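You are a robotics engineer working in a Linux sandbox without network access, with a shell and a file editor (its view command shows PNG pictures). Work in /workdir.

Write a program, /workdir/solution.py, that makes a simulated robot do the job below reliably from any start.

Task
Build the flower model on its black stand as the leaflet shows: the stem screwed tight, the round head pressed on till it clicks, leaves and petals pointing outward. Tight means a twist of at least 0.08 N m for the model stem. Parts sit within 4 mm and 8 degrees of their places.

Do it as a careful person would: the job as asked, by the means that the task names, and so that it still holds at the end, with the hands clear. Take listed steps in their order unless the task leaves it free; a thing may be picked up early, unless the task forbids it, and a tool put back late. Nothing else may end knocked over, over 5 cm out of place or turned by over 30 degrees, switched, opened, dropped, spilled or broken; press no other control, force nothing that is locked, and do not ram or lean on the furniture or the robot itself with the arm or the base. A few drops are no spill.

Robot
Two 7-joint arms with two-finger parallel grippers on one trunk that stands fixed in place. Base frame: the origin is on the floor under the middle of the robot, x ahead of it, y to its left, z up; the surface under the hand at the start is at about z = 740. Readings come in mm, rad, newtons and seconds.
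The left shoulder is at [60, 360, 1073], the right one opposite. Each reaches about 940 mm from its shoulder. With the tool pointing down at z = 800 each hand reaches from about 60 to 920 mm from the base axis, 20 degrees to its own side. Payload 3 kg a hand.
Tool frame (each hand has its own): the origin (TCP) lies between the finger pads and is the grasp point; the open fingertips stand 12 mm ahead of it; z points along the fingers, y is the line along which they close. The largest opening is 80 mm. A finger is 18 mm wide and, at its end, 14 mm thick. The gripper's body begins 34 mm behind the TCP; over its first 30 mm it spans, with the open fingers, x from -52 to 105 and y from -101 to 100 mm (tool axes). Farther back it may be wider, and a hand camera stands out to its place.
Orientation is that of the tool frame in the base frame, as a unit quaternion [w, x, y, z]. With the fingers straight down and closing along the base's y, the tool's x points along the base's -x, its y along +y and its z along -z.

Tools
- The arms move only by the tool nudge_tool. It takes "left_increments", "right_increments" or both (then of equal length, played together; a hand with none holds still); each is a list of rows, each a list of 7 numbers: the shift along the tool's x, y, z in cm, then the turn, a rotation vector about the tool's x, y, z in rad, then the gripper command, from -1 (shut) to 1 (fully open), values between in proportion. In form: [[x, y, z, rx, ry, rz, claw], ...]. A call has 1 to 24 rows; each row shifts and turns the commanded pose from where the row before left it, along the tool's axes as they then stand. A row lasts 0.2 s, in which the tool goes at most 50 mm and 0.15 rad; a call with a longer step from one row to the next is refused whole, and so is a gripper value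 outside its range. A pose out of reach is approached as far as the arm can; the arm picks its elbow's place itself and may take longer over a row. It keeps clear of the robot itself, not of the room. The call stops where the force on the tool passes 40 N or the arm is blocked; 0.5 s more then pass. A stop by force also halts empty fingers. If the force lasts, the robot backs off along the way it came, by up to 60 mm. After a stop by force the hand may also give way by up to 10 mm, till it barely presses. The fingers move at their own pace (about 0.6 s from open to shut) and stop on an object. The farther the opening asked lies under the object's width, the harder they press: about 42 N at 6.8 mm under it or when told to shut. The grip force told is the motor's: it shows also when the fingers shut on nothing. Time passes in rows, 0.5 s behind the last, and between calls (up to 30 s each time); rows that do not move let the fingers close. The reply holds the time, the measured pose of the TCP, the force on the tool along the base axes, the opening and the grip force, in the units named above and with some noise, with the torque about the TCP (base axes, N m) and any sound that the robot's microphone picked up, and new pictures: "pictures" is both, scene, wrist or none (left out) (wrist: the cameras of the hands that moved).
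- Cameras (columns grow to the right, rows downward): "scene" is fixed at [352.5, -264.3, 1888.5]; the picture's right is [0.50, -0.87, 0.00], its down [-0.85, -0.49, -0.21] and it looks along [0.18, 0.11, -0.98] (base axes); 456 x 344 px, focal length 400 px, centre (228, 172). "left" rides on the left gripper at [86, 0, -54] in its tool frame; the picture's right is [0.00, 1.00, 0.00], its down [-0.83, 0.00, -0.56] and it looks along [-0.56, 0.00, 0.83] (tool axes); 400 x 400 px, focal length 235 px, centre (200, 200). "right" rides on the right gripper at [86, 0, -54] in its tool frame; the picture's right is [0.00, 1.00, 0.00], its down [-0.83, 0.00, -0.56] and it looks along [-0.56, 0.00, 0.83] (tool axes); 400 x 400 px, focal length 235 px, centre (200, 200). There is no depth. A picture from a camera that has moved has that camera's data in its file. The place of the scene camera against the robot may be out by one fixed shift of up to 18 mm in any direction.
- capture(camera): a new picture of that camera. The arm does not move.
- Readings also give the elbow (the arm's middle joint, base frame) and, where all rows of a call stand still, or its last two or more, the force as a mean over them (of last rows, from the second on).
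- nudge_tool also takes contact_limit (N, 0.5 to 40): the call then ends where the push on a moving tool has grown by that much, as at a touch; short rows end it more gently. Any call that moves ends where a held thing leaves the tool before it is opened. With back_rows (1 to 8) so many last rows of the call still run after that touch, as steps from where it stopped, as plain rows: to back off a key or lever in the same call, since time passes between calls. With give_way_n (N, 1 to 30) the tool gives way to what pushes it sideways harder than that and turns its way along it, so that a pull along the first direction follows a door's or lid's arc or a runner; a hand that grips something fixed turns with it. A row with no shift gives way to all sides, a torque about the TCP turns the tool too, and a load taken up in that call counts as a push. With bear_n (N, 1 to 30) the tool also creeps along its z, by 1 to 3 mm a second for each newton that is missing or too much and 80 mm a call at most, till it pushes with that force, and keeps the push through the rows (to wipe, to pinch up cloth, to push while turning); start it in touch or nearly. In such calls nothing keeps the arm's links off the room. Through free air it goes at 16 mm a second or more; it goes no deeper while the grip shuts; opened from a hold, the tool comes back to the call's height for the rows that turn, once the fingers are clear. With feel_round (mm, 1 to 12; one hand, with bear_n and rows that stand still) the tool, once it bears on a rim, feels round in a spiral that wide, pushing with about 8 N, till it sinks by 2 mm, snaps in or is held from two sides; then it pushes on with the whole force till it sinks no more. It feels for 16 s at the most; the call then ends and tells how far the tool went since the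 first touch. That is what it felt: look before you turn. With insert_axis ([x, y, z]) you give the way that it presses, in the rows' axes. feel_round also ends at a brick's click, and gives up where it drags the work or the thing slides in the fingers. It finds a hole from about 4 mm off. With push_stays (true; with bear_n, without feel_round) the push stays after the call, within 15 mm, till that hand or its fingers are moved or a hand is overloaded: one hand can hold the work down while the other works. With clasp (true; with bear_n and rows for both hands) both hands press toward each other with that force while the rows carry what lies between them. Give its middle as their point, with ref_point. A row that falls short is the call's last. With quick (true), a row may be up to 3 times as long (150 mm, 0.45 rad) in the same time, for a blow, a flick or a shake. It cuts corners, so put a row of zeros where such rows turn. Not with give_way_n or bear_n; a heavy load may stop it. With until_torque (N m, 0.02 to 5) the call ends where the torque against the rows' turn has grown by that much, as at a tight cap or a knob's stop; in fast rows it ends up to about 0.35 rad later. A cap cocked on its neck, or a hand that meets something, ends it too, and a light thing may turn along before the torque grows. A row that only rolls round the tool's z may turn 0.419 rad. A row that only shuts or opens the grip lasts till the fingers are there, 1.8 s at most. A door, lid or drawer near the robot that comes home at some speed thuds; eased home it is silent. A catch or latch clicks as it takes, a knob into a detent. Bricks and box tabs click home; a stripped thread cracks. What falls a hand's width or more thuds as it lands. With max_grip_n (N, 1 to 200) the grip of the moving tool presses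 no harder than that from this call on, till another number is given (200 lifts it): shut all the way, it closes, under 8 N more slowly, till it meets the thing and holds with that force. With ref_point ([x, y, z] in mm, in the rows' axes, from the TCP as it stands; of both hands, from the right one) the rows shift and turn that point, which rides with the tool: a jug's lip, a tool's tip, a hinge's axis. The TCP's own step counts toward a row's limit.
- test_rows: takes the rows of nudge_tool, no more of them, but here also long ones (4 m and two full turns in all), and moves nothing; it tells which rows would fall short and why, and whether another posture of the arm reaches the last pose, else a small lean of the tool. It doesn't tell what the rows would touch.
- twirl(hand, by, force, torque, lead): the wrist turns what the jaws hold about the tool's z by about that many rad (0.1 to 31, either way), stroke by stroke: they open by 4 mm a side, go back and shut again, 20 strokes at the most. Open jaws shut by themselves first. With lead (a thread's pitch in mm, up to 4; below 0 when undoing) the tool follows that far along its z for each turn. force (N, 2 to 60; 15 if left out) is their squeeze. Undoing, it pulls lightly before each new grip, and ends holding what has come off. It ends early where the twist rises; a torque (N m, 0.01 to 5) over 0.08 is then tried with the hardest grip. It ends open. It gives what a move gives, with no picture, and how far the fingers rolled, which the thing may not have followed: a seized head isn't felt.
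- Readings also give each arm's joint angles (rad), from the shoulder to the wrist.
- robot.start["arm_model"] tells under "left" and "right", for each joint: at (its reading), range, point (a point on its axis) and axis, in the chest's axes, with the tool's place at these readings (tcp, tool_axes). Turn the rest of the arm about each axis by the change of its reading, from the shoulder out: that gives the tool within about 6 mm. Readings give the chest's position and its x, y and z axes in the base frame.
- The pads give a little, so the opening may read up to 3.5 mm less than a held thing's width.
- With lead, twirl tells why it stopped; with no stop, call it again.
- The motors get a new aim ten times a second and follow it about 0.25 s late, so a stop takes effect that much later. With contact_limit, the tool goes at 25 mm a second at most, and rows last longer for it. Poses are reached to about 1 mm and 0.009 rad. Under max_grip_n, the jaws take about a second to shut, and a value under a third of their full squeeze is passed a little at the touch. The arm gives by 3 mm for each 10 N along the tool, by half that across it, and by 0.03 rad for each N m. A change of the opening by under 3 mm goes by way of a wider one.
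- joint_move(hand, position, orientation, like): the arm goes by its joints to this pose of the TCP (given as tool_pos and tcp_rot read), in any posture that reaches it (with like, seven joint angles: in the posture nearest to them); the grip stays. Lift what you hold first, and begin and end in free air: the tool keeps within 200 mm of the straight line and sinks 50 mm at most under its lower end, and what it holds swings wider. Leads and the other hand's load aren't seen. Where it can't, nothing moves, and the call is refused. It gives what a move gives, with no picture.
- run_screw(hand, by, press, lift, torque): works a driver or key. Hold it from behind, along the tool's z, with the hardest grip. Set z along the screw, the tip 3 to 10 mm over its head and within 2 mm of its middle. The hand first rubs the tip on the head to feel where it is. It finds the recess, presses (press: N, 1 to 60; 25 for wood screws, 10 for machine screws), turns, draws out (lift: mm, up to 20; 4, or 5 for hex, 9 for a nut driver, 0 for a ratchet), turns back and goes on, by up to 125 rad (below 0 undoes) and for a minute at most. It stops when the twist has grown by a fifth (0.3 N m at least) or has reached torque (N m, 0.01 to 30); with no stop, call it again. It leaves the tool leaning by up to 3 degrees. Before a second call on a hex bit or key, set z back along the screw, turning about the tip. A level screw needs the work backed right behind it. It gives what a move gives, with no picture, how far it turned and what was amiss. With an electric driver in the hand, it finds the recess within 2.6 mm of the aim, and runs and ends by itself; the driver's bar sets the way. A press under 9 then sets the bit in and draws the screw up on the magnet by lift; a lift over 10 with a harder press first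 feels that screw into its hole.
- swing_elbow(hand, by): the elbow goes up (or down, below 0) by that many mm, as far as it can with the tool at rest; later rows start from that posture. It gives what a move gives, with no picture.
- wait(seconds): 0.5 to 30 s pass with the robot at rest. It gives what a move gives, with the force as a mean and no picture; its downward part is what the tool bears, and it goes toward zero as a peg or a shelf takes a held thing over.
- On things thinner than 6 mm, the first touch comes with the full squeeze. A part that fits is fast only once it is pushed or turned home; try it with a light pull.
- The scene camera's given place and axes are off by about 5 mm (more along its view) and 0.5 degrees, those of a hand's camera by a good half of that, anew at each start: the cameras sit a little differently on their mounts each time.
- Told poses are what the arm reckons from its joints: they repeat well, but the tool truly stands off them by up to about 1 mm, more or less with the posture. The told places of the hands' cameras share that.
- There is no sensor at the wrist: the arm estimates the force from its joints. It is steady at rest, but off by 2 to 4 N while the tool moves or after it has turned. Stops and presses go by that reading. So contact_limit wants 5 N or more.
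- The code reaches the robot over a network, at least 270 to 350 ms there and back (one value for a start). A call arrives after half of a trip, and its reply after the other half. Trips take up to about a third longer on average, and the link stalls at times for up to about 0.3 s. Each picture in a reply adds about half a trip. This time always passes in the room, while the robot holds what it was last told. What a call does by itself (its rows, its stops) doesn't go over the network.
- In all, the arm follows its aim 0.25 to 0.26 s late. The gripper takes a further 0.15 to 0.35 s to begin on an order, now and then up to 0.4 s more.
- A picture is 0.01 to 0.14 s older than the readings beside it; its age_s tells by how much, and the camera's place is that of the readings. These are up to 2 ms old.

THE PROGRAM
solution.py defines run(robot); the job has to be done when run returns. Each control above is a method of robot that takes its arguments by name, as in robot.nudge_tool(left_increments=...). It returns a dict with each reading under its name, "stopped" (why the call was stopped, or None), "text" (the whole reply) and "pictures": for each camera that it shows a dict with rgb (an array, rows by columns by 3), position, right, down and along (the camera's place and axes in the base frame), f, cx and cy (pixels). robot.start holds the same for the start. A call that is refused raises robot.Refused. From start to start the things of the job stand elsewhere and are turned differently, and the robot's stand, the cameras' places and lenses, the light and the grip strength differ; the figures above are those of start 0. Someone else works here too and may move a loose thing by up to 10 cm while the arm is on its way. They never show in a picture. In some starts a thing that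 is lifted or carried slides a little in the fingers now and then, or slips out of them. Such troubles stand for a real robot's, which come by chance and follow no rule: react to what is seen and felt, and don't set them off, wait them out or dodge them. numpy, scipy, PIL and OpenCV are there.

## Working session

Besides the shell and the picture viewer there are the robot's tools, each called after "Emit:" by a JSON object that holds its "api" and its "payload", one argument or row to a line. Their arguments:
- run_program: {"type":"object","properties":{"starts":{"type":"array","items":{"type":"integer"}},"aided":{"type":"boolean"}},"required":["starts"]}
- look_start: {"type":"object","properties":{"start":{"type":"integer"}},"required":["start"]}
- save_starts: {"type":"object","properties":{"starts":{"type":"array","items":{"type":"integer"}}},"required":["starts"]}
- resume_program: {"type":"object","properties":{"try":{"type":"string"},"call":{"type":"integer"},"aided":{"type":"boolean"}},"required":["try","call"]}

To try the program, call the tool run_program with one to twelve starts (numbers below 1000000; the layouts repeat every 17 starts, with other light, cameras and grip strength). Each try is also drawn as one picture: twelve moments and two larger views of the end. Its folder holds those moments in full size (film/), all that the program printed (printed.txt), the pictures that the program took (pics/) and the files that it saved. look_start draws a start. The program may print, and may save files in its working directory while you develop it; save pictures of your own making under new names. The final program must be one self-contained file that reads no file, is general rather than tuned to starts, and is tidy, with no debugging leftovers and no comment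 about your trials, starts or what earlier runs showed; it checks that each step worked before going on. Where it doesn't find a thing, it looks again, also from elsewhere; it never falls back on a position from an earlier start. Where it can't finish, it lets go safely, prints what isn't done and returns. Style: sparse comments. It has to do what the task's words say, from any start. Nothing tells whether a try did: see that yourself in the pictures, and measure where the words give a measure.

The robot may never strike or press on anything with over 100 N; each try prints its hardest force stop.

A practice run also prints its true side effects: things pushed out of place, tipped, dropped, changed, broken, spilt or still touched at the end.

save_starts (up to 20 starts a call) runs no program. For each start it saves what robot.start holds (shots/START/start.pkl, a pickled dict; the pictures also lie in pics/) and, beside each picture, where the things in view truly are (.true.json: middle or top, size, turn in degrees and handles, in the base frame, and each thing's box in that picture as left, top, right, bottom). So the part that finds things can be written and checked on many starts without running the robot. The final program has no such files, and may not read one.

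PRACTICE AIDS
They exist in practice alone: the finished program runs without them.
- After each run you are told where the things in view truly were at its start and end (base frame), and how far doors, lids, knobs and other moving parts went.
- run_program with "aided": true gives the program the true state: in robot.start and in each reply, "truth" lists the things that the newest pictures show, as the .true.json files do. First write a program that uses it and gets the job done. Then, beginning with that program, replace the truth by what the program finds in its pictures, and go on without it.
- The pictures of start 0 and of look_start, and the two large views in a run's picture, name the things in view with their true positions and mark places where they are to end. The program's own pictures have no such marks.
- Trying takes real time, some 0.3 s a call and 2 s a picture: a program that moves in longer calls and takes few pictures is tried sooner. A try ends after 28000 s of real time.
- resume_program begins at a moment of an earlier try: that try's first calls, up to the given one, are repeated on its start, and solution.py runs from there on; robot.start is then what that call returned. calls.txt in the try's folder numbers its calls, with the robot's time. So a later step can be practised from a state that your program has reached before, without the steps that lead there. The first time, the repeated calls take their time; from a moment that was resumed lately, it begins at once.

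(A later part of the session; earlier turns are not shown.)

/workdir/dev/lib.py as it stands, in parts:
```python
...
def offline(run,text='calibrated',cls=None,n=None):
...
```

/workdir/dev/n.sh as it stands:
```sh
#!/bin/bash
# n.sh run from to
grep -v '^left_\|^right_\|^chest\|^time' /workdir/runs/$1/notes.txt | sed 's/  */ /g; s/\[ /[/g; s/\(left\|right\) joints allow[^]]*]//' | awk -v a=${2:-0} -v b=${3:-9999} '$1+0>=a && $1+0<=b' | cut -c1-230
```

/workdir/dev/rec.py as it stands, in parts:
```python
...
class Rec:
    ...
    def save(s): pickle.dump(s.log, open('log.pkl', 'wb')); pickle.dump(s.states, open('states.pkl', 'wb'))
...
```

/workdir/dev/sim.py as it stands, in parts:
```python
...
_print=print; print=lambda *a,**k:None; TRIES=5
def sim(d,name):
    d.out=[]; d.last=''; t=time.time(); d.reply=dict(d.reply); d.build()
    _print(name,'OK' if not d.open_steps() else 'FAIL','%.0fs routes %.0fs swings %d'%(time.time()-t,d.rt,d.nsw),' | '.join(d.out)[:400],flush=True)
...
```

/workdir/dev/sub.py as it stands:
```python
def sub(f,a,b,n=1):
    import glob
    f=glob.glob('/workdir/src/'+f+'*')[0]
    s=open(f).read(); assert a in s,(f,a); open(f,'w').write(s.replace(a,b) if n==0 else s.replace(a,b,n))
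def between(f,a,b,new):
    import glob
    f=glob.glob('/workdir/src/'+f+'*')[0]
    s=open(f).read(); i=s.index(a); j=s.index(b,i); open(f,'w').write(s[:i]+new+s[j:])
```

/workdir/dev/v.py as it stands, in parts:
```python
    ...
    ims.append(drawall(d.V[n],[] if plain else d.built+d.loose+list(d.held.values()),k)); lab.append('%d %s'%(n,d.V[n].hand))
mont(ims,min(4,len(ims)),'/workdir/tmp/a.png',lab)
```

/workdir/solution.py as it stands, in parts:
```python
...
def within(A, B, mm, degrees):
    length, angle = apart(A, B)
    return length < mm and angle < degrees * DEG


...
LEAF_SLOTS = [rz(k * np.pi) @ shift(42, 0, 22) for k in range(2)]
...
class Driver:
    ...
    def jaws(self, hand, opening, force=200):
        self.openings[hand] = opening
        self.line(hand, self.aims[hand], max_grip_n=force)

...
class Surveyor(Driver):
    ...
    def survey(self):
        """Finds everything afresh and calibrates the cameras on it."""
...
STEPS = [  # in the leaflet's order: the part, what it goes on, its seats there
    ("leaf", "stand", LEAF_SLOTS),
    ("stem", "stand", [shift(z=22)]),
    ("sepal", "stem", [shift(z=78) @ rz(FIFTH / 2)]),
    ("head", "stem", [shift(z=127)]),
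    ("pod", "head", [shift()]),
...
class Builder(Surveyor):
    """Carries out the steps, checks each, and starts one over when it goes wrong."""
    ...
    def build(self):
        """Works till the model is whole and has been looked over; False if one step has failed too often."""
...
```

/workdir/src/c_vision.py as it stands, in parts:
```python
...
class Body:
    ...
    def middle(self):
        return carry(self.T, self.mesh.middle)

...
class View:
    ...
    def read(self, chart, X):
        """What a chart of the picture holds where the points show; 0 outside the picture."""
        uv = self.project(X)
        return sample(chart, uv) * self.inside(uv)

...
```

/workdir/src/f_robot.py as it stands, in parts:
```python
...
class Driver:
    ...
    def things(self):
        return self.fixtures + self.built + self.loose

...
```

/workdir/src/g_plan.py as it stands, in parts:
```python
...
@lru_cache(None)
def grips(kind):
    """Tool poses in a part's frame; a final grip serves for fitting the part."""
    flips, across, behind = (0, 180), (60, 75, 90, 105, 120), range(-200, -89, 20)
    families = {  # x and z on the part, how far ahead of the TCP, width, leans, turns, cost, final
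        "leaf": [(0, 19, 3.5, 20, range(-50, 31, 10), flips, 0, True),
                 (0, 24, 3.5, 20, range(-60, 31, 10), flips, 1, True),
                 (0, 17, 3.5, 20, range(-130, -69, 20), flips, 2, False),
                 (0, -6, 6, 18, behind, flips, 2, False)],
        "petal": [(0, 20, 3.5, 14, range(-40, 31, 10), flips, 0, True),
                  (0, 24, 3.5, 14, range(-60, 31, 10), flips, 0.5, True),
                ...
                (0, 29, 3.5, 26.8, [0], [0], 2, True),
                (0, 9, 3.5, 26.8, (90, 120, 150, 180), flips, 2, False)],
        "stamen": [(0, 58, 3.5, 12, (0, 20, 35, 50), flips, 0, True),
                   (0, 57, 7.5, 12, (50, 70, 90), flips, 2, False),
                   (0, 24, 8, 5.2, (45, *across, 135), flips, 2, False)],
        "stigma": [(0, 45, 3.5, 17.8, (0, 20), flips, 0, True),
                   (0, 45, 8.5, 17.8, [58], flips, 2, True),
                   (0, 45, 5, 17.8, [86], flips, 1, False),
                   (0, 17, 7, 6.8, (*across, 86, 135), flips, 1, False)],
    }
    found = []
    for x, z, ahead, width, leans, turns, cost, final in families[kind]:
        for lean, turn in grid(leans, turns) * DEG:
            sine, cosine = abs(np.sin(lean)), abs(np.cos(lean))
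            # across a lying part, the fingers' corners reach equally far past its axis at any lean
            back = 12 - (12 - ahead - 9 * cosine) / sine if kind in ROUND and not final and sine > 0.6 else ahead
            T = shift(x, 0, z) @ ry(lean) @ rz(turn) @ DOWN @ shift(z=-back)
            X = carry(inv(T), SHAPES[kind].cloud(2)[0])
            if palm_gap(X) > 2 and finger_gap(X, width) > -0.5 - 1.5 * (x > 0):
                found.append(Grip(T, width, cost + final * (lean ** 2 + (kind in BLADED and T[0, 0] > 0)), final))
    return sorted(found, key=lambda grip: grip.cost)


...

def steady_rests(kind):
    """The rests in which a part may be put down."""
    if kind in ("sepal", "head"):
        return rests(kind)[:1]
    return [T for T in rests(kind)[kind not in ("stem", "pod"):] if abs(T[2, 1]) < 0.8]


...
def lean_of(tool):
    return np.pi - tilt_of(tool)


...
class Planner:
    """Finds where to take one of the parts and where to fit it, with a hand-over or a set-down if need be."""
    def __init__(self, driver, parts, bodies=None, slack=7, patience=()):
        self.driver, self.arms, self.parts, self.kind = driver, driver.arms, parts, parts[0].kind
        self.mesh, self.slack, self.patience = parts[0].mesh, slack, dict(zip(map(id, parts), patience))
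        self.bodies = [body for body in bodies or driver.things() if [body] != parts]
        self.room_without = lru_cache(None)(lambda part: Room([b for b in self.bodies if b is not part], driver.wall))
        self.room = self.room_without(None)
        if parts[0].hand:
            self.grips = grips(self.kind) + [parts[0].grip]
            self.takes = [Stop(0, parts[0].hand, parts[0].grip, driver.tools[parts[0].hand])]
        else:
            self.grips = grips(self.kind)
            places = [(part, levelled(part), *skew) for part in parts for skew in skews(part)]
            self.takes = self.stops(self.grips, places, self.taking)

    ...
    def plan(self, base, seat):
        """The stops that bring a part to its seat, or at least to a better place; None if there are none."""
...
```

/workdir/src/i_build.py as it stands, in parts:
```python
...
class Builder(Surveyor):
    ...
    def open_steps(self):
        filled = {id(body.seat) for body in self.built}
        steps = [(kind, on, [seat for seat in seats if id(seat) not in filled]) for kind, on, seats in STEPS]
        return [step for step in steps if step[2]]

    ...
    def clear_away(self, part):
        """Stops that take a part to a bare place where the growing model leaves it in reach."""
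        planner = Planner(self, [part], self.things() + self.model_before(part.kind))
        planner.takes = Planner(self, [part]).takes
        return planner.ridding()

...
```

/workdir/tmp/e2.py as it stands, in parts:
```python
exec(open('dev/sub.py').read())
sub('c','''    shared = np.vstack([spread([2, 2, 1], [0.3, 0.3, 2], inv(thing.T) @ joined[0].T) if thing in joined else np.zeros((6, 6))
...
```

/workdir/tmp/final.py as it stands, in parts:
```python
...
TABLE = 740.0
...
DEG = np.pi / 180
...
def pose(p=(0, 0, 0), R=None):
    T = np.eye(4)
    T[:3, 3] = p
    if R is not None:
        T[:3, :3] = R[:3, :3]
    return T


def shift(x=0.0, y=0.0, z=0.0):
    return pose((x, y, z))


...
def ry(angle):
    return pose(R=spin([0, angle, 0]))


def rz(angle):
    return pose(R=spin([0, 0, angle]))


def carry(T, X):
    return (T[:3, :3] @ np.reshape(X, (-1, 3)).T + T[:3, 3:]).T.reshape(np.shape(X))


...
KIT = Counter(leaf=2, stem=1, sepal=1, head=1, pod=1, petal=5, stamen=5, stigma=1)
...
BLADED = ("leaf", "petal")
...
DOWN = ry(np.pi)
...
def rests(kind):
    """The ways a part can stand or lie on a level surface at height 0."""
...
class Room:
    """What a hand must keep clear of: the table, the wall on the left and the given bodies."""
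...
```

```bash
cd /workdir && ls runs/022_start136 runs/022_start136/film && python -c "
from PIL import Image
im=Image.open('runs/022_start136/film.png'); print(im.size)
" && grep -h -i -E "twirl" runs/022_start13[68]/calls.txt | cut -c1-400 && tail -3 runs/022_start136/calls.txt | cut -c1-300; du -sh runs/022_start136
```

```text
runs/022_start136:
calls.txt
film
film.png
pics
printed.txt
solution.py

runs/022_start136/film:
00_0s.png
01_50s.png
02_109s.png
03_161s.png
04_230s.png
05_360s.png
06_509s.png
07_820s.png
08_976s.png
09_1145s.png
10_1416s.png
11_1648s.png
(1280, 1000)
312 665.0 s twirl
313 686.5 s twirl
133 318.5 s twirl
134 341.8 s twirl
139 362.9 s twirl
858 1638.8 s capture
859 1642.4 s joint_move
860 1647.4 s wait
61M	runs/022_start136
```

View /workdir/runs/022_start137/film.png

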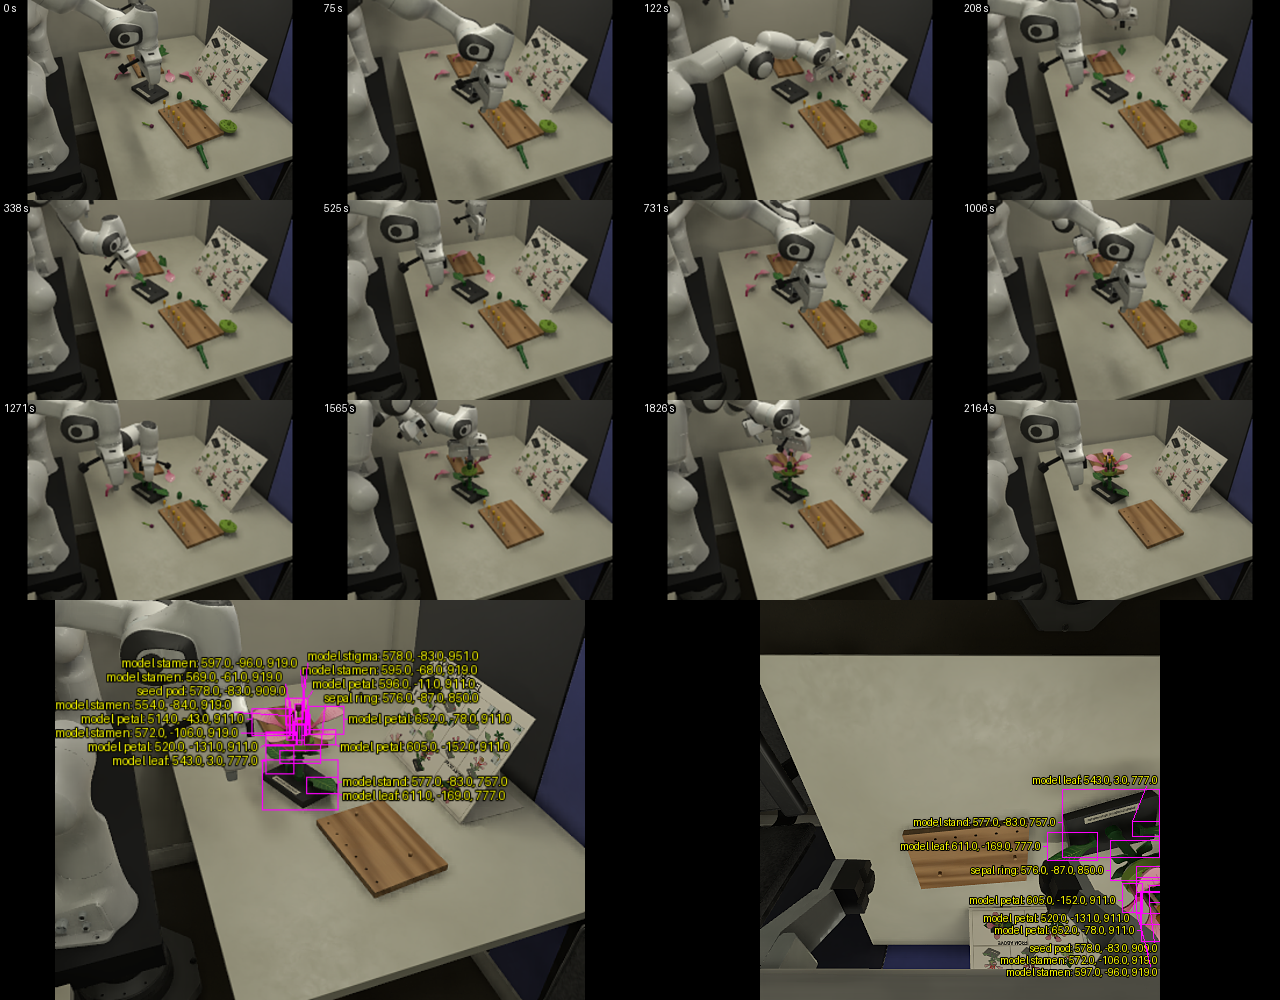

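```bash
cd /workdir && ls runs/022_start137/pics | head -5; ls runs/022_start137/pics | wc -l; awk '{print $1,$2,$4}' runs/022_start137/calls.txt | awk '{c=substr($3,1,1); if(NR%60==1) printf "\n%s %ss ",$1,$2; printf "%s",c}'; echo; dev/n.sh 013_start86 | grep -E "PLAN|TROUBLE" | cut -c1-160
```

```text
000_left.json
000_left.png
000_right.json
000_right.png
000_scene.json
802

1 0.3s ccjcjcjcjcjcjcjcjcjcjcjcjcjcjcjjcjcjcjcjjcncnnnnnnjjjcnnnnnn
61 146.9s cjcncnnnnnnjjjjccnnccnnnnccnnnnccjjcncnnnnnnjjwnnnccjcjcjcjj
121 250.8s cjcjcjjcjcjcjcjcjcjcjcjcjcnjcnnnnnccjcjcjcjjcjcjcjjcjcjcjcjc
181 366.7s jcjcjcjcnjcnnnnnccjcjcjcjjcjcjcjjcjcjcjcjcjcjcjcjcjcnjcnnnnn
241 489.4s ccjcjcjcjjcjcjcjjcjcjcjcjcjcjcjcjcjcnjcnnnnnccjcjcjcjjcjcjcj
301 610.6s jcjcjcjcjcjcjcjcjcnjcnnnnnccjcjcjcjjcjcjcjjcjcjcjcjcjcjcjcjc
361 718.7s jcnjcnnnnnccjcjcjcjjcjcjcjjcjcjcjcjcjcjcjcjcjcnjcnnnnnccjcjc
421 842.8s jcjjcjcjcjjcjcjcjcjcjcjcjcjcnjcnnnnnccjcjcjcjjcjcjcjjcjcjcjc
481 956.3s jcjcjcjcjcjcnjcnnnnnccjcjcjcjjcjcjcjjcjcjcjcjcjcjcjcjcjcjcnc
541 1065.9s nnnnnnjjjjccnnccnnnnccnnnnccjjcncnnnnnnjjjcnnnnnncjjcncnnnnn
601 1181.4s njccnnccnnnncctnnnccjcncnnnnnnjjjccnnccnnnnccnnnnccjjcncnnnn
661 1351.3s nnjjjccnnccnnnnccnnnnccjjcncnnnnnnjjccnnccnnnnccnnnnccjjcncn
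721 1462.8s nnnnnjjjccnnccnnnnccnnnnccjjjcncnnnnnnjjjccnnccnnnnccnnnnccj
781 1580.1s jcncnnnnnnjjjjccnnccnnnnccnnnnccjjcncnnnnnnjjjcnnnnnncjcncnn
841 1688.6s nnnnjjjccnnccnnnnccnnnnccjjcncnnnnnnjjjjccnnccnnnnccnnnnccjc
901 1796.9s ncnnnnnnjjjjccnnccnnnnccnnnnccjjcncnnnnnnjjjjccnnccnnnnccnnn
961 1897.5s nccjjcncnnnnnnjjjjjjccnnccnnnnccnnnnccjjcncnnnnnnjjjccnnccnn
1021 1997.3s nnccnnnnccjjcncnnnnnnjjjjjccnnccnnnnccnnnnccjjjcncnnnnnnjjjj
1081 2102.0s jccnnccnnnnccnnnnccccjcjcjcjjjcjcjcjw
40 104s PLAN petal [('right', 5.4, 12), ('right', 0.3, 2)] LAY
62 152s PLAN leaf [('left', 0.6, 4), ('left', 0.5, 0)] 
94 202s PLAN leaf [('left', 0.1, 16), ('left', 0.1, 10)] 
126 249s PLAN stem [('right', 1.6, 49), ('right', 0.7, 45)] LAY
147 295s PLAN stem [('left', 0.0, 0), ('left', 0.0, 0)] 
177 412s PLAN sepal [('right', 1.3, 11), ('right', 0.9, 15)] 
208 464s PLAN head [('right', 0.8, 7), ('right', 1.0, 20)] 
240 515s PLAN pod [('right', 0.0, 0), ('right', 0.0, 0)] 
274 572s PLAN petal [('left', 0.5, 17), ('left', 0.5, 20)] 
307 640s PLAN petal [('right', 7.1, 38), ('right', 0.4, 1)] 
341 709s PLAN petal [('left', 3.2, 7), ('left', 0.2, 8)] LAY
364 759s PLAN petal [('left', 5.9, 37), ('left', 0.4, 1)] 
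395 812s PLAN petal [('left', 7.3, 4), ('left', 0.5, 0)] 
429 869s PLAN petal [('left', 0.8, 37), ('left', 0.4, 0)] 
464 926s PLAN stamen [('right', 7.0, 0), ('right', 0.0, 0)] 
496 983s PLAN stamen [('right', 7.0, 0), ('right', 0.0, 0)] 
527 1033s PLAN stamen [('right', 7.0, 1), ('right', 0.0, 0)] 
561 1086s PLAN stamen [('right', 7.0, 0), ('right', 0.0, 0)] 
595 1140s PLAN stamen [('right', 0.0, 0), ('right', 0.0, 0)] 
630 1193s PLAN stigma [('right', 3.4, 28), ('right', 2.7, 57)] 
```

```bash
cd /workdir && ls runs/022_start137/pics | grep png | sed -n '40,60p' | tr '\n' ' '; cat runs/022_start137/pics/050_*.json | head -c 700; echo; cat > dev/fp.py <<'EOF'
# fp.py RUN call call ... : pictures of a final-form run by call number
import sys,glob,cv2,numpy as np,json
run=sys.argv[1]; C=[l.split() for l in open(f'/workdir/runs/{run}/calls.txt')]
caps=[int(c[0]) for c in C if c[3]=='capture']
P=[p for p in sorted(glob.glob(f'/workdir/runs/{run}/pics/*.png')) if '/000_' not in p]
print(len(caps),len(P))
want=[]
for a in sys.argv[2:]:
    lo,hi=(list(map(int,a.split(':')))*2)[:2]; want+=[c for c in caps if lo<=c<=hi]
T=[]
for c in want:
    i=caps.index(c)
    if i>=len(P): continue
    im=cv2.imread(P[i])[::-1,::-1]; im=(255*(im/255.)**.7).astype(np.uint8).copy(); cv2.putText(im,'%d %s'%(c,P[i].split('_')[-1][0]),(4,16),0,.55,(0,255,255),2); T.append(im)
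n=min(4,len(T)); T+=[0*T[0]]*(-len(T)%n)
cv2.imwrite('/workdir/tmp/a.png',np.vstack([np.hstack(T[i:i+n]) for i in range(0,len(T),n)]))
EOF
python dev/fp.py 022_start137 148:150 191:193 234:236 278:281 321:323 364:366 408:411 451:453 494:496 536:540 112:113
```

```text
1023_right.png 1024_left.png 1027_right.png 1029_right.png 1043_right.png 1044_left.png 1047_right.png 1048_left.png 1053_right.png 1054_left.png 1059_right.png 1060_left.png 1063_right.png 1065_right.png 106_left.png 1075_right.png 1076_left.png 1079_right.png 107_right.png 1080_left.png 1085_right.png {"position": [587.6, -388.7, 939.6], "right": [-0.7098, -0.7044, -0.0007], "down": [-0.5824, 0.5862, 0.5631], "along": [-0.3963, 0.4001, -0.8263], "f": 235.2, "cx": 200.0, "cy": 200.0, "age_s": 0.031}
398 398
```

View /workdir/tmp/a.png

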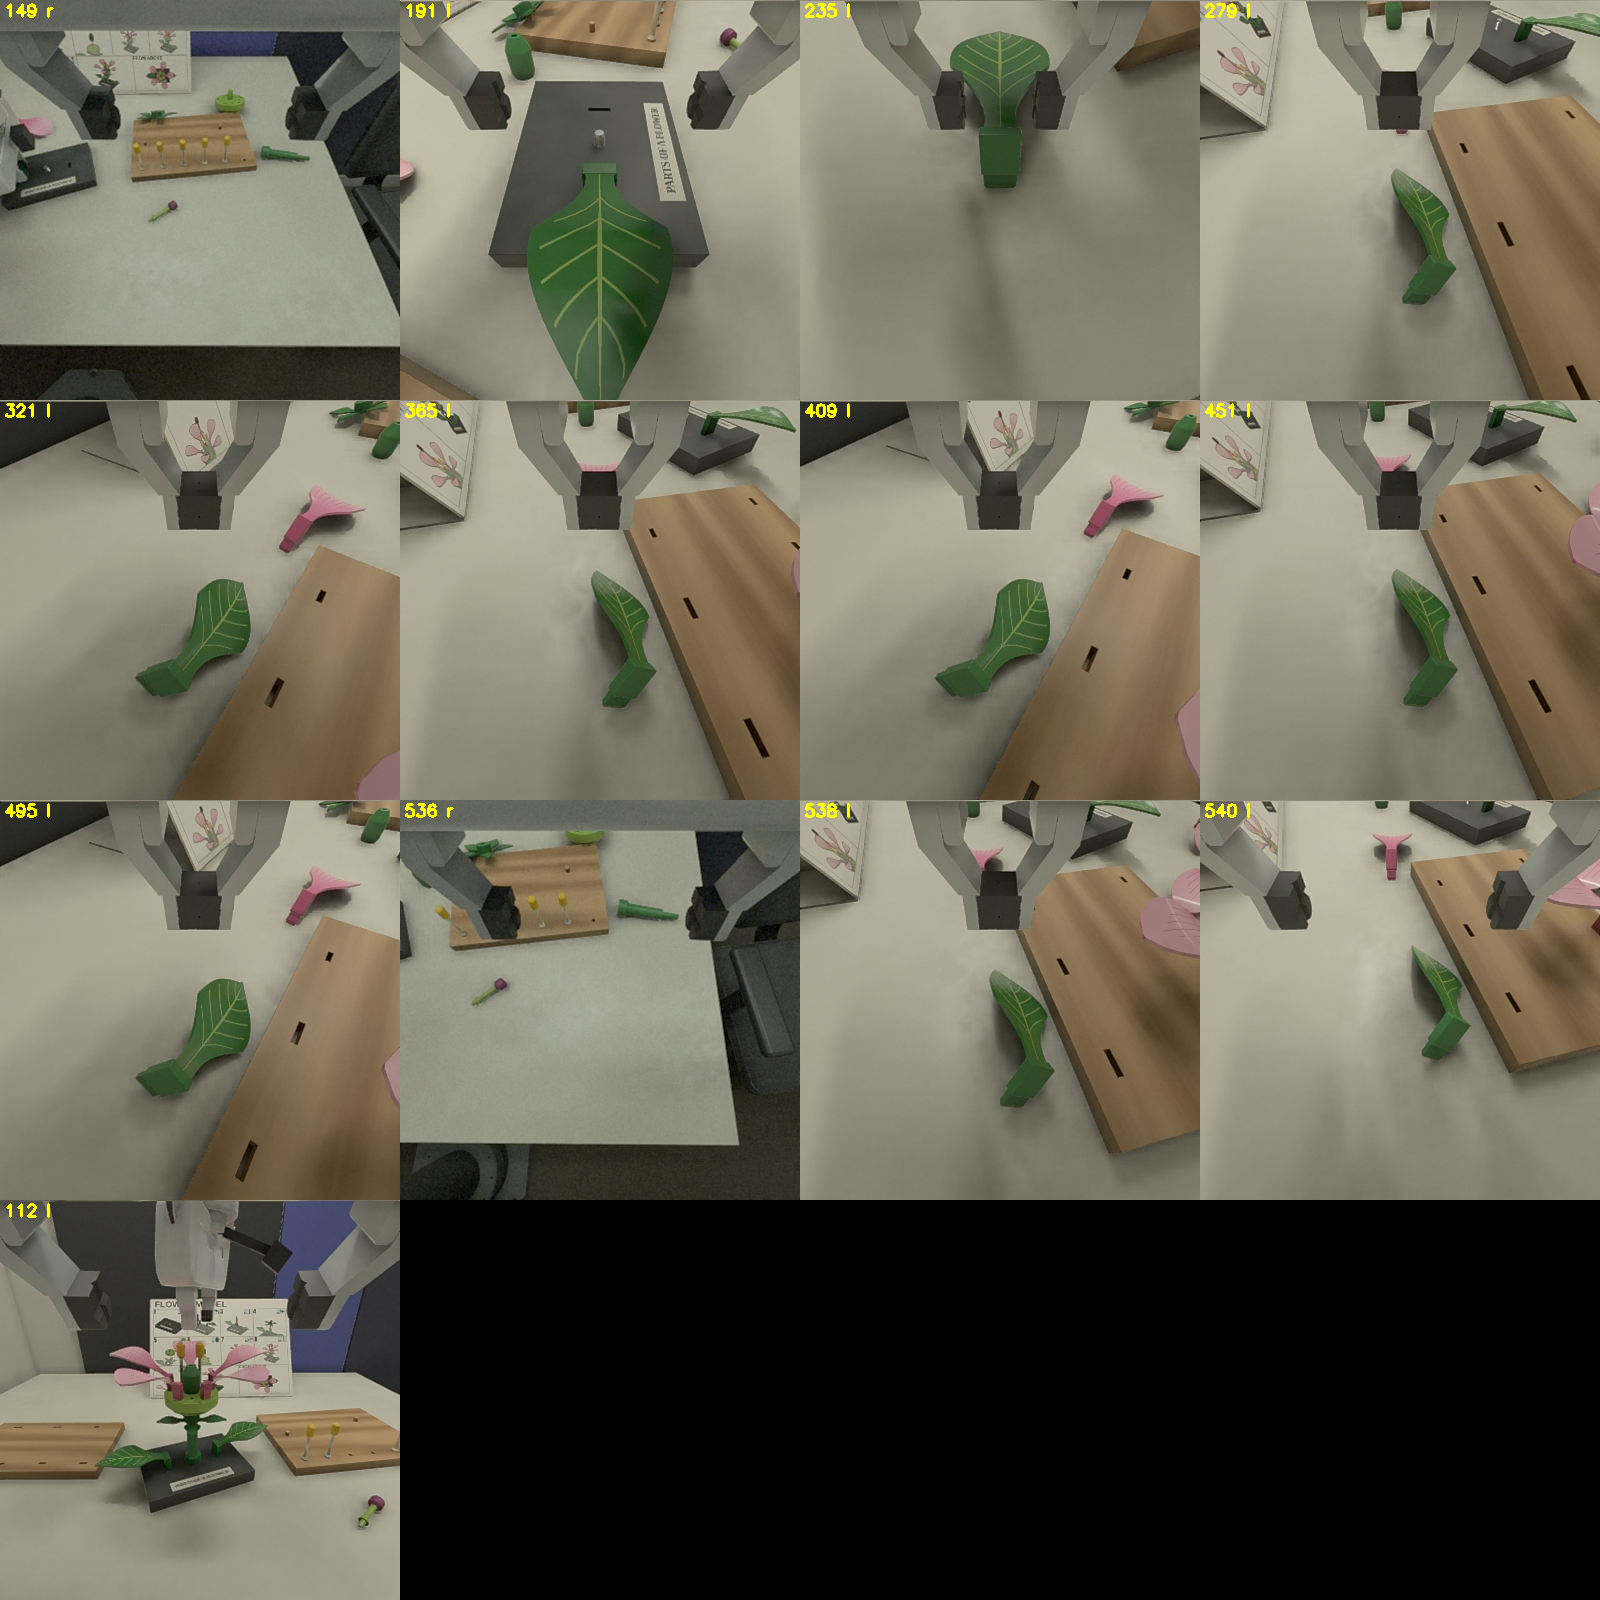

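```bash
cd /workdir && cat > dev/fp.py <<'EOF'
# fp.py RUN a:b ... : pictures of a final-form run by call number
import sys,glob,cv2,numpy as np,os
run=sys.argv[1]; P=sorted((int(os.path.basename(p).split('_')[0]),p) for p in glob.glob(f'/workdir/runs/{run}/pics/*.png') if 'scene' not in p)
T=[]
for a in sys.argv[2:]:
    lo,hi=(list(map(int,a.split(':')))*2)[:2]
    for c,p in P:
        if lo<=c<=hi:
            im=cv2.imread(p)[::-1,::-1]; im=cv2.resize((255*(im/255.)**.7).astype(np.uint8),(300,300),interpolation=cv2.INTER_AREA); cv2.putText(im,'%d %s'%(c,p.split('_')[-1][0]),(4,16),0,.55,(0,255,255),2); T.append(im)
n=min(4,len(T)); T+=[0*T[0]]*(-len(T)%n)
cv2.imwrite('/workdir/tmp/a.png',np.vstack([np.hstack(T[i:i+n]) for i in range(0,len(T),n)]))
EOF
cat dev/resume.py; cat dev/synth.py; export OMP_NUM_THREADS=1 OPENBLAS_NUM_THREADS=1; python - <<'EOF'
exec(open('dev/lib.py').read())
for k in KIT:
    print(k,[T[2,:3].round(2).tolist() for T in rests(k)])
EOF
grep -n -E " wait" runs/022_start1*/calls.txt | cut -c1-70
```

```text
# resume.py RUN CALL action-file : solution.py that goes on from that call
import sys,pickle,glob
run,n=sys.argv[1],int(sys.argv[2]); st=[s for s in pickle.load(open(f'/workdir/runs/{run}/states.pkl','rb')) if s[0]<=n][-1]
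assert st[0]==n,st[:2]
src=''.join(open(f).read() for f in sorted(glob.glob('/workdir/src/*.py'))+['/workdir/dev/rec.py'])
open('/workdir/solution.py','w').write(src+'STATE=%r\n'%st[2]+open(sys.argv[3]).read()+'''
def run(robot):
    robot=Rec(robot); d=Builder(robot); restore(d,STATE); t=time.time()
    try: action(d)
    except Exception: print(traceback.format_exc()[-700:])
    robot.save(); print('real %.0f cpu %.0f'%(time.time()-t,time.process_time()))
''')
# synth.py from to : kinematic dry runs on made-up layouts
import sys
src=open('/workdir/dev/sim.py').read().split("if __name__")[0]; exec(src)
RUNS={}
for r in sorted(glob.glob('/workdir/runs/01[234]_*/states.pkl')):
    n=os.path.basename(os.path.dirname(r)); RUNS[int(n.split('start')[1])%17]=n
def first(n): return [s for s in pickle.load(open(f'/workdir/runs/{n}/states.pkl','rb')) if s[1].startswith('calibrated')][0][2]
ST={k:first(n) for k,n in RUNS.items()}
def bodies(L): return [Body(k,np.array(T)) for k,T,*_ in L]
def pts(b): return carry(b.T,b.mesh.cloud(4)[0])
def slotted(b): return b.kind in('petal','stamen','stigma','leaf') and tilt_of(b.T)<.25
POOL=[b for s in ST.values() for b in bodies(s['loose']+s['built']) if not slotted(b)]
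def gap2(a,b): return cKDTree(pts(a)[:,:2]).query(pts(b)[:,:2])[0].min()
def floor(X,d):
    return TABLE+18*np.any([(abs(carry(inv(f.T),X)[:,:2])<f.mesh.V.max(0)[:2]).all(1) for f in d.fixtures if f.kind in SLABS],0)
def lean(b,d):
    f=floor(pts(b),d)
    if np.ptp(f)==0: b.T=shift(z=f[0]-TABLE)@b.T; return True
    if b.kind in ROUND and tilt_of(b.T)<.2: return False
    C=pose(pts(b).mean(0)); o=[]
    for w in grid(range(-28,29,4),range(-28,29,4),[0]):
        if norm(w)>29: continue
        T=C@pose(R=spin(w*DEG))@inv(C)@b.T; X=carry(T,b.mesh.cloud(4)[0]); z=(floor(X,d)-X[:,2]).max(); o.append((z,shift(z=z)@T))
    b.T=min(o,key=FIRST)[1]; return True
def make(seed):
    r=np.random.default_rng(seed); k=sorted(RUNS)[seed%len(RUNS)]; d=offline(RUNS[k],cls=Sim)
    keep=[b for b in d.loose if slotted(b)]; todo=d.built+sorted([b for b in d.loose if not slotted(b)],key=lambda b:-b.mesh.radius); done=[]
    for b in todo:
        same=[p for p in POOL if p.kind==b.kind]
        for n in range(3000):
            a,c=[same[i] for i in r.integers(len(same),size=2)]
            R=min(rests(b.kind),key=lambda T:abs(tilt_of(T)-max(tilt_of(a.T),.5*(b.kind in BLADED))))
            if b.kind in('head','sepal'): R=rests(b.kind)[0]
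            b.T=pose((*(c.middle()[:2]+r.normal(0,15+n/40,2)),TABLE))@rz(r.uniform(0,7))@R; ok=pts(b)[:,1].max()<d.wall-30
            ok=ok and all(gap2(f,b)>(16 if b.kind=='stand' else 5) for f in d.fixtures if b.kind=='stand' or f.kind not in SLABS)
            if ok and all(norm(o.middle()-b.middle())>260 or gap2(o,b)>20 for o in keep+done) and lean(b,d): break
        done.append(b)
    return d
if __name__=='__main__':
    for seed in range(int(sys.argv[1]),int(sys.argv[2])):
        try: sim(make(seed),'S%d'%seed)
        except Exception: _print('S%d'%seed,'CRASH',traceback.format_exc()[-500:],flush=True)
leaf [[-0.0, 0.0, 1.0], [0.33, 0.0, -0.94], [-0.38, -0.66, 0.65], [-0.38, 0.66, 0.65], [-0.46, 0.0, 0.89], [0.27, -0.96, 0.1], [0.27, 0.96, 0.1]]
stem [[-0.0, 0.0, 1.0], [-1.0, 0.0, -0.07], [-0.0, 0.0, -1.0]]
sepal [[-0.0, 0.0, 1.0], [-0.0, 0.0, -1.0], [-1.0, 0.0, 0.0]]
head [[-0.0, 0.0, 1.0], [-0.57, 0.0, -0.82], [-0.0, 0.0, -1.0], [-1.0, 0.0, 0.03]]
pod [[-0.0, 0.0, 1.0], [-1.0, 0.0, 0.0], [-0.0, 0.0, -1.0]]
petal [[-0.0, 0.0, 1.0], [0.52, 0.0, -0.85], [-0.62, 0.0, 0.79], [-0.55, 0.45, 0.7], [-0.55, -0.45, 0.7], [-0.04, 0.93, 0.36], [-0.04, -0.93, 0.36], [0.26, 0.96, 0.11], [0.26, -0.96, 0.11]]
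stamen [[-0.0, 0.0, 1.0], [-1.0, 0.0, 0.02], [-0.0, 0.0, -1.0]]
stigma [[-0.0, 0.0, 1.0], [-1.0, 0.0, 0.07], [-0.0, 0.0, -1.0]]
runs/022_start136/calls.txt:53:53 121.7 s wait
runs/022_start136/calls.txt:107:107 208.8 s wait
runs/022_start136/calls.txt:564:564 1150.5 s wait
runs/022_start136/calls.txt:860:860 1647.4 s wait
runs/022_start137/calls.txt:107:107 228.7 s wait
runs/022_start137/calls.txt:1117:1117 2163.3 s wait
runs/022_start138/calls.txt:654:654 1221.9 s wait
runs/022_start139/calls.txt:614:614 1176.8 s wait
runs/022_start140/calls.txt:202:202 434.1 s wait
runs/022_start140/calls.txt:655:655 1217.7 s wait
runs/022_start141/calls.txt:638:638 1232.6 s wait
runs/022_start142/calls.txt:670:670 1296.1 s wait
runs/022_start143/calls.txt:197:197 469.8 s wait
runs/022_start143/calls.txt:376:376 795.8 s wait
runs/022_start143/calls.txt:730:730 1418.5 s wait
runs/022_start144/calls.txt:634:634 1139.9 s wait
```

```bash
cd /workdir && cat > tmp/e3.py <<'EOF'
exec(open('dev/sub.py').read())
sub('g','''def grips(kind):
    """Tool poses in a part's frame; a final grip serves for fitting the part."""''','''def grips(kind, edgewise=False):
    """Tool poses in a part's frame; a final grip serves for fitting the part, an edgewise one for a blade on edge."""''')
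sub('g','''                   (0, 17, 7, 6.8, (*across, 86, 135), flips, 1, False)],
    }
    found = []
    for x, z, ahead, width, leans, turns, cost, final in families[kind]:
''','''                   (0, 17, 7, 6.8, (*across, 86, 135), flips, 1, False)],
        "edgewise": [(0, 4, 11, 8, (-90, -70, 70, 90), flips, 2, False),
                     (0, -1, 12, 8, (-110, -50, 50, 110), flips, 2, False),
                     (0, 4, 13.5, 8, (-90, -70, 70, 90), flips, 5, False)],
    }
    found = []
    for x, z, ahead, width, leans, turns, cost, final in families["edgewise" if edgewise else kind]:
''')
sub('g','''            T = shift(x, 0, z) @ ry(lean) @ rz(turn) @ DOWN @ shift(z=-back)
''','''            T = shift(x, 0, z) @ rz(edgewise * np.pi / 2) @ ry(lean) @ rz(turn) @ DOWN @ shift(z=-back)
''')
sub('g','''def steady_rests(kind):''','''def on_edge(kind, T):
    return kind in BLADED and abs(T[2, 1]) > 0.8


def steady_rests(kind):''')
sub('g','''if abs(T[2, 1]) < 0.8]''','''if not on_edge(kind, T)]''')
sub('g','''            self.grips = grips(self.kind)
''','''            self.grips = grips(self.kind)
            if any(on_edge(self.kind, part.T) for part in parts):
                self.grips = self.grips + grips(self.kind, edgewise=True)
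''')
EOF
python tmp/e3.py; cat > tmp/t1.py <<'EOF'
exec(open('/workdir/dev/sim.py').read().split("if __name__")[0])
for k in BLADED: _print(k,[(g.T[:3,3].round().tolist(),g.cost) for g in grips(k,True)][::2])
r=np.random.default_rng(0)
for kind,n in (('leaf',62),('petal',274)):
  d=offline('013_start86',cls=Sim,n=n); kind_,on,seats=d.open_steps()[0]; base=next(b for b in d.built if b.kind==on)
  part=next(b for b in d.loose if b.kind==kind)
  for R in [T for T in rests(kind) if on_edge(kind,T)]:
    for i in range(3):
        while True:
            part.T=pose((r.uniform(400,850),r.uniform(-200,420),TABLE))@rz(r.uniform(0,7))@R
            if cKDTree(Room([b for b in d.things() if b is not part],d.wall).X[:,:2]).query(carry(part.T,part.mesh.V)[:,:2])[0].min()>5: break
        t=time.time(); p=Planner(d,[part]); s=p.plan(base,seats[0]); how='plan'
        if not s: s=d.clear_away(part); how='rid'
        _print(kind,R[2,:3].round(2),part.middle().round(),len(p.takes),how,s and [(x.hand[0],round(float(x.cost),1),round(lean_of(x.T)/DEG),x.grip.width,x.grip.T[:3,3].round().tolist()) for x in s],'%.0fs'%(time.time()-t),flush=True)
EOF
export OMP_NUM_THREADS=1 OPENBLAS_NUM_THREADS=1; timeout 570 python tmp/t1.py
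```

```text
leaf [([-0.0, -11.0, 4.0], np.float64(2.0)), ([-0.0, -10.0, 8.0], np.float64(2.0)), ([0.0, 10.0, 8.0], np.float64(2.0)), ([0.0, 11.0, 4.0], np.float64(2.0)), ([-0.0, -11.0, -5.0], np.float64(2.0)), ([0.0, 11.0, -5.0], np.float64(2.0)), ([-0.0, -14.0, 4.0], np.float64(5.0)), ([-0.0, -13.0, 9.0], np.float64(5.0)), ([0.0, 13.0, 9.0], np.float64(5.0)), ([0.0, 14.0, 4.0], np.float64(5.0))]
petal [([-0.0, -11.0, 4.0], np.float64(2.0)), ([-0.0, -10.0, 8.0], np.float64(2.0)), ([0.0, 10.0, 8.0], np.float64(2.0)), ([0.0, 11.0, 4.0], np.float64(2.0)), ([-0.0, -11.0, -5.0], np.float64(2.0)), ([0.0, 11.0, -5.0], np.float64(2.0)), ([-0.0, -14.0, 4.0], np.float64(5.0)), ([-0.0, -13.0, 9.0], np.float64(5.0)), ([0.0, 13.0, 9.0], np.float64(5.0)), ([0.0, 14.0, 4.0], np.float64(5.0))]
leaf [ 0.27 -0.96  0.1 ] [407. 304. 766.] 18 plan [('r', 5.2, 25, 8, [-0.0, -11.0, -5.0]), ('r', 0.4, 55, 8, [-0.0, -11.0, -5.0]), ('l', 0.8, 55, 20, [-1.0, 0.0, 22.0]), ('l', 0.1, 10, 20, [-1.0, 0.0, 22.0])] 1s
leaf [ 0.27 -0.96  0.1 ] [ 786. -179.  766.] 12 plan [('r', 5.1, 25, 8, [-0.0, -11.0, -5.0]), ('r', 0.4, 55, 8, [-0.0, -11.0, -5.0]), ('l', 0.8, 55, 20, [-1.0, 0.0, 22.0]), ('l', 0.1, 10, 20, [-1.0, 0.0, 22.0])] 1s
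leaf [ 0.27 -0.96  0.1 ] [841. 225. 766.] 6 plan [('l', 5.1, 25, 8, [-0.0, -11.0, -5.0]), ('l', 0.3, 55, 8, [-0.0, -11.0, -5.0]), ('r', 1.0, 55, 20, [0.0, -0.0, 22.0]), ('r', 0.5, 0, 20, [0.0, -0.0, 22.0])] 2s
leaf [0.27 0.96 0.1 ] [801. -59. 766.] 0 rid None 0s
leaf [0.27 0.96 0.1 ] [758. -57. 766.] 17 plan [('l', 5.1, 25, 8, [0.0, 11.0, -5.0]), ('l', 0.3, 55, 8, [0.0, 11.0, -5.0]), ('r', 1.0, 55, 20, [-0.0, 0.0, 22.0]), ('r', 0.1, 0, 20, [-0.0, 0.0, 22.0])] 1s
leaf [0.27 0.96 0.1 ] [598. 392. 766.] 9 plan [('l', 5.1, 25, 8, [0.0, 11.0, -5.0]), ('l', 0.5, 50, 8, [0.0, 11.0, -5.0]), ('r', 1.8, 50, 20, [-3.0, -0.0, 26.0]), ('r', 3.7, 60, 20, [-3.0, -0.0, 26.0])] 1s
petal [-0.04  0.93  0.36] [827.  85. 756.] 4 rid [('l', 4.9, 9, 8, [0.0, 10.0, 8.0]), ('l', 1.0, 0, 8, [0.0, 10.0, 8.0])] 2s
petal [-0.04  0.93  0.36] [ 819. -129.  756.] 0 rid None 1s
petal [-0.04  0.93  0.36] [817. 400. 756.] 4 rid [('l', 1.2, 3, 8, [0.0, 10.0, 8.0]), ('l', 1.0, 0, 8, [0.0, 10.0, 8.0])] 2s
petal [-0.04 -0.93  0.36] [789. 408. 756.] 9 plan [('l', 4.4, 21, 8, [-0.0, -11.0, 4.0]), ('l', 0.2, 45, 8, [-0.0, -11.0, 4.0]), ('r', 0.7, 45, 14, [-0.0, 0.0, 30.0]), ('r', 0.7, 1, 14, [-0.0, 0.0, 30.0])] 1s
petal [-0.04 -0.93  0.36] [761. 373. 756.] 4 rid [('l', 1.0, 3, 8, [-0.0, -10.0, 8.0]), ('l', 1.0, 0, 8, [-0.0, -10.0, 8.0])] 1s
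petal [-0.04 -0.93  0.36] [418. 254. 756.] 13 plan [('r', 2.1, 21, 8, [-0.0, -11.0, 4.0]), ('r', 0.5, 45, 8, [-0.0, -11.0, 4.0]), ('l', 0.3, 45, 14, [-0.0, 0.0, 30.0]), ('l', 0.6, 1, 14, [-0.0, 0.0, 30.0])] 1s
petal [0.26 0.96 0.11] [413. 246. 762.] 18 plan [('r', 3.4, 17, 8, [0.0, 14.0, 4.0]), ('r', 0.2, 45, 8, [0.0, 14.0, 4.0]), ('l', 0.1, 45, 14, [-0.0, 0.0, 30.0]), ('l', 0.6, 1, 14, [-0.0, 0.0, 30.0])] 1s
petal [0.26 0.96 0.11] [430. 322. 762.] 18 plan [('r', 4.3, 17, 8, [0.0, 14.0, 4.0]), ('r', 0.2, 45, 8, [0.0, 14.0, 4.0]), ('l', 0.1, 45, 14, [-0.0, 0.0, 30.0]), ('l', 0.6, 1, 14, [-0.0, 0.0, 30.0])] 1s
petal [0.26 0.96 0.11] [800. -60. 762.] 4 rid [('r', 5.1, 13, 8, [0.0, 10.0, 8.0]), ('r', 1.0, 0, 8, [0.0, 10.0, 8.0])] 2s
petal [ 0.26 -0.96  0.11] [832.  29. 762.] 2 plan [('l', 6.4, 26, 8, [-0.0, -11.0, -5.0]), ('l', 0.2, 55, 8, [-0.0, -11.0, -5.0]), ('r', 0.3, 55, 14, [-0.0, 0.0, 24.0]), ('r', 0.1, 1, 14, [-0.0, 0.0, 24.0])] 4s
petal [ 0.26 -0.96  0.11] [ 825. -121.  762.] 10 plan [('r', 4.8, 8, 8, [-0.0, -11.0, 4.0]), ('r', 0.5, 45, 8, [-0.0, -11.0, 4.0]), ('l', 0.3, 45, 14, [-0.0, 0.0, 30.0]), ('l', 0.6, 1, 14, [-0.0, 0.0, 30.0])] 1s
petal [ 0.26 -0.96  0.11] [620. 405. 762.] 6 plan [('l', 3.6, 17, 8, [-0.0, -14.0, 4.0]), ('l', 0.2, 45, 8, [-0.0, -14.0, 4.0]), ('r', 0.7, 45, 14, [-0.0, 0.0, 30.0]), ('r', 0.7, 1, 14, [-0.0, 0.0, 30.0])] 1s
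```

```bash
cd /workdir && cat > tmp/e4.py <<'EOF'
exec(open('dev/sub.py').read())
between('g','        "edgewise": [','    }\n','''        "edgewise": [(0, 3, 11, 8, (-110, -90, 90, 110), flips, 2, False),
                     (0, 1, 11, 8, (-72, 72), flips, 2, False),
                     (0, 3, 13, 8, (-105, -85, 85, 105), flips, 5, False)],
''')
EOF
python tmp/e4.py; export OMP_NUM_THREADS=1 OPENBLAS_NUM_THREADS=1; sed -i "s/,x.grip.width,x.grip.T\[:3,3\].round().tolist()) for x in s\]/,x.grip.width,round(x.grip.T[2,3])) for x in s]/; /^for k in BLADED/d" tmp/t1.py; timeout 570 python tmp/t1.py
cat > tmp/act.py <<'EOF'
def run(robot):
    robot=Rec(robot); d=Builder(robot); t=time.time()
    try:
        d.jaws('left',80); d.survey(); st=d.built[0]
        for s in LEAF_SLOTS:
            for b in list(d.loose):
                if b.kind=='leaf' and within(b.T,st.T@s,8,12):
                    d.loose.remove(b); b.base,b.seat=st,s; d.built.append(b)
        print([(b.kind,b.T[2,:3].round(2)) for b in d.loose if b.kind=='leaf'],len(d.built),len(d.loose))
        del STEPS[1:]
        print(d.build())
    except Exception: print(traceback.format_exc()[-700:])
    robot.save(); print('real %.0f cpu %.0f'%(time.time()-t,time.process_time()))
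EOF
cat src/*.py dev/rec.py tmp/act.py > solution.py
```

```text
leaf [ 0.27 -0.96  0.1 ] [407. 304. 766.] 18 plan [('r', 1.7, 17, 8, 3), ('r', 0.2, 45, 8, 3), ('l', 0.4, 45, 20, 28), ('l', 0.5, 0, 20, 28)] 1s
leaf [ 0.27 -0.96  0.1 ] [ 786. -179.  766.] 14 plan [('r', 1.8, 17, 8, 3), ('r', 0.2, 45, 8, 3), ('l', 0.4, 45, 20, 28), ('l', 0.5, 0, 20, 28)] 1s
leaf [ 0.27 -0.96  0.1 ] [841. 225. 766.] 8 plan [('l', 4.7, 7, 8, 3), ('l', 0.2, 45, 8, 3), ('r', 0.7, 45, 20, 28), ('r', 0.6, 0, 20, 28)] 1s
leaf [0.27 0.96 0.1 ] [801. -59. 766.] 0 rid None 0s
leaf [0.27 0.96 0.1 ] [758. -57. 766.] 18 plan [('l', 1.9, 17, 8, 3), ('l', 0.3, 45, 8, 3), ('r', 0.1, 45, 20, 28), ('r', 0.6, 0, 20, 28)] 1s
leaf [0.27 0.96 0.1 ] [598. 392. 766.] 8 plan [('l', 2.1, 17, 8, 3), ('l', 0.3, 45, 8, 3), ('r', 0.1, 45, 20, 28), ('r', 0.6, 0, 20, 28)] 1s
petal [-0.04  0.93  0.36] [827.  85. 756.] 2 rid [('l', 5.2, 9, 8, 4), ('l', 1.0, 0, 8, 4)] 1s
petal [-0.04  0.93  0.36] [ 819. -129.  756.] 0 rid None 1s
petal [-0.04  0.93  0.36] [817. 400. 756.] 2 rid [('l', 1.4, 4, 8, 4), ('l', 1.0, 0, 8, 4)] 1s
petal [-0.04 -0.93  0.36] [789. 408. 756.] 8 plan [('l', 4.4, 21, 8, 3), ('l', 0.2, 45, 8, 3), ('r', 0.7, 45, 14, 28), ('r', 0.4, 1, 14, 28)] 1s
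petal [-0.04 -0.93  0.36] [761. 373. 756.] 4 rid [('l', 1.1, 4, 8, 4), ('l', 1.0, 0, 8, 4)] 1s
petal [-0.04 -0.93  0.36] [418. 254. 756.] 12 plan [('r', 2.2, 21, 8, 3), ('r', 0.7, 45, 8, 3), ('l', 0.1, 45, 14, 28), ('l', 0.3, 1, 14, 28)] 1s
petal [0.26 0.96 0.11] [413. 246. 762.] 16 plan [('r', 5.1, 8, 8, 3), ('r', 0.2, 45, 8, 3), ('l', 0.1, 45, 14, 28), ('l', 0.3, 1, 14, 28)] 1s
petal [0.26 0.96 0.11] [430. 322. 762.] 16 plan [('l', 7.3, 8, 8, 3), ('l', 0.1, 45, 8, 3), ('r', 0.1, 45, 14, 28), ('r', 0.4, 1, 14, 28)] 1s
petal [0.26 0.96 0.11] [800. -60. 762.] 4 rid [('r', 5.1, 12, 8, 4), ('r', 1.0, 0, 8, 4)] 2s
petal [ 0.26 -0.96  0.11] [832.  29. 762.] 4 plan [('l', 6.6, 21, 8, 0), ('l', 0.4, 53, 8, 0), ('r', 0.1, 52, 14, 28), ('r', 0.8, 1, 14, 28)] 2s
petal [ 0.26 -0.96  0.11] [ 825. -121.  762.] 10 plan [('r', 4.8, 8, 8, 3), ('r', 0.7, 45, 8, 3), ('l', 0.1, 45, 14, 28), ('l', 0.3, 1, 14, 28)] 1s
petal [ 0.26 -0.96  0.11] [620. 405. 762.] 8 plan [('l', 4.9, 8, 8, 3), ('l', 0.2, 45, 8, 3), ('r', 0.7, 45, 14, 28), ('r', 0.4, 1, 14, 28)] 1s
```

Emit:
{"api": "resume_program", "payload": {
  "try": "022_start137",
  "call": 107
}}

```text
start 137: the program ran to its end; ended at 1070 s after 480 calls; force stops 0; side effects: none; picture: runs/023_start137/film.png
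truly, at the start (base frame, mm): model stand middle [577.0, -83.0, 757.0], turned -68.0 degrees; model leaf middle [803.0, 341.0, 743.0], turned -110.0 degrees; model leaf middle [750.0, 215.0, 771.0], turned 0.0 degrees; sepal ring middle [764.0, -289.0, 765.0], turned 28.0 degrees; seed pod middle [708.0, -180.0, 760.0], turned 118.0 degrees; model petal middle [476.0, 395.0, 744.0], turned 19.0 degrees; model petal middle [623.0, 245.0, 780.0], turned 0.0 degrees; model petal middle [733.0, 27.0, 744.0], turned -103.0 degrees; model petal middle [477.0, 130.0, 744.0], turned 26.0 degrees; model petal middle [825.0, -12.0, 744.0], turned 101.0 degrees; model stamen middle [587.0, -277.0, 787.0], turned -83.0 degrees; model stamen middle [592.0, -320.0, 787.0], turned -83.0 degrees; model stamen middle [598.0, -364.0, 787.0], turned -83.0 degrees; model stamen middle [604.0, -408.0, 787.0], turned -83.0 degrees; model stamen middle [609.0, -451.0, 787.0], turned -83.0 degrees; model stigma middle [486.0, -327.0, 748.0], turned 38.0 degrees
truly, at the end (base frame, mm): model stand middle [577.0, -83.0, 757.0], turned -68.0 degrees; model leaf middle [765.0, 188.0, 745.0], turned -76.0 degrees; model leaf middle [543.0, 3.0, 777.0], turned 112.0 degrees; sepal ring middle [764.0, -289.0, 765.0], turned 28.0 degrees; seed pod middle [708.0, -180.0, 760.0], turned 118.0 degrees; model petal middle [476.0, 395.0, 744.0], turned 19.0 degrees; model petal middle [623.0, 245.0, 780.0], turned 0.0 degrees; model petal middle [733.0, 27.0, 744.0], turned -103.0 degrees; model petal middle [477.0, 130.0, 744.0], turned 26.0 degrees; model petal middle [379.0, 8.0, 744.0], turned 60.0 degrees; model stamen middle [587.0, -277.0, 787.0], turned -83.0 degrees; model stamen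 middle [592.0, -320.0, 787.0], turned -83.0 degrees; model stamen middle [598.0, -364.0, 787.0], turned -83.0 degrees; model stamen middle [604.0, -408.0, 787.0], turned -83.0 degrees; model stamen middle [609.0, -451.0, 787.0], turned -83.0 degrees; model stigma middle [486.0, -327.0, 748.0], turned 38.0 degrees
[('leaf', array([-0.38,  0.65,  0.66]))] 2 16
TypeError: can only concatenate list (not "NoneType") to list
TypeError: can only concatenate list (not "NoneType") to list
TypeError: can only concatenate list (not "NoneType") to list
TypeError: can only concatenate list (not "NoneType") to list
TypeError: can only concatenate list (not "NoneType") to list
TypeError: can only concatenate list (not "NoneType") to list
TypeError: can only concatenate list (not "NoneType") to list
TypeError: can only concatenate list (not "NoneType") to list
TypeError: can only concatenate list (not "NoneType") to list
TypeError: can only concatenate list (not "NoneType") to list
TypeError: can only concatenate list (not "NoneType") to list
TypeError: can only concatenate list (not "NoneType") to list
TypeError: can only concatenate list (not "NoneType") to list
False
real 700 cpu 71
```

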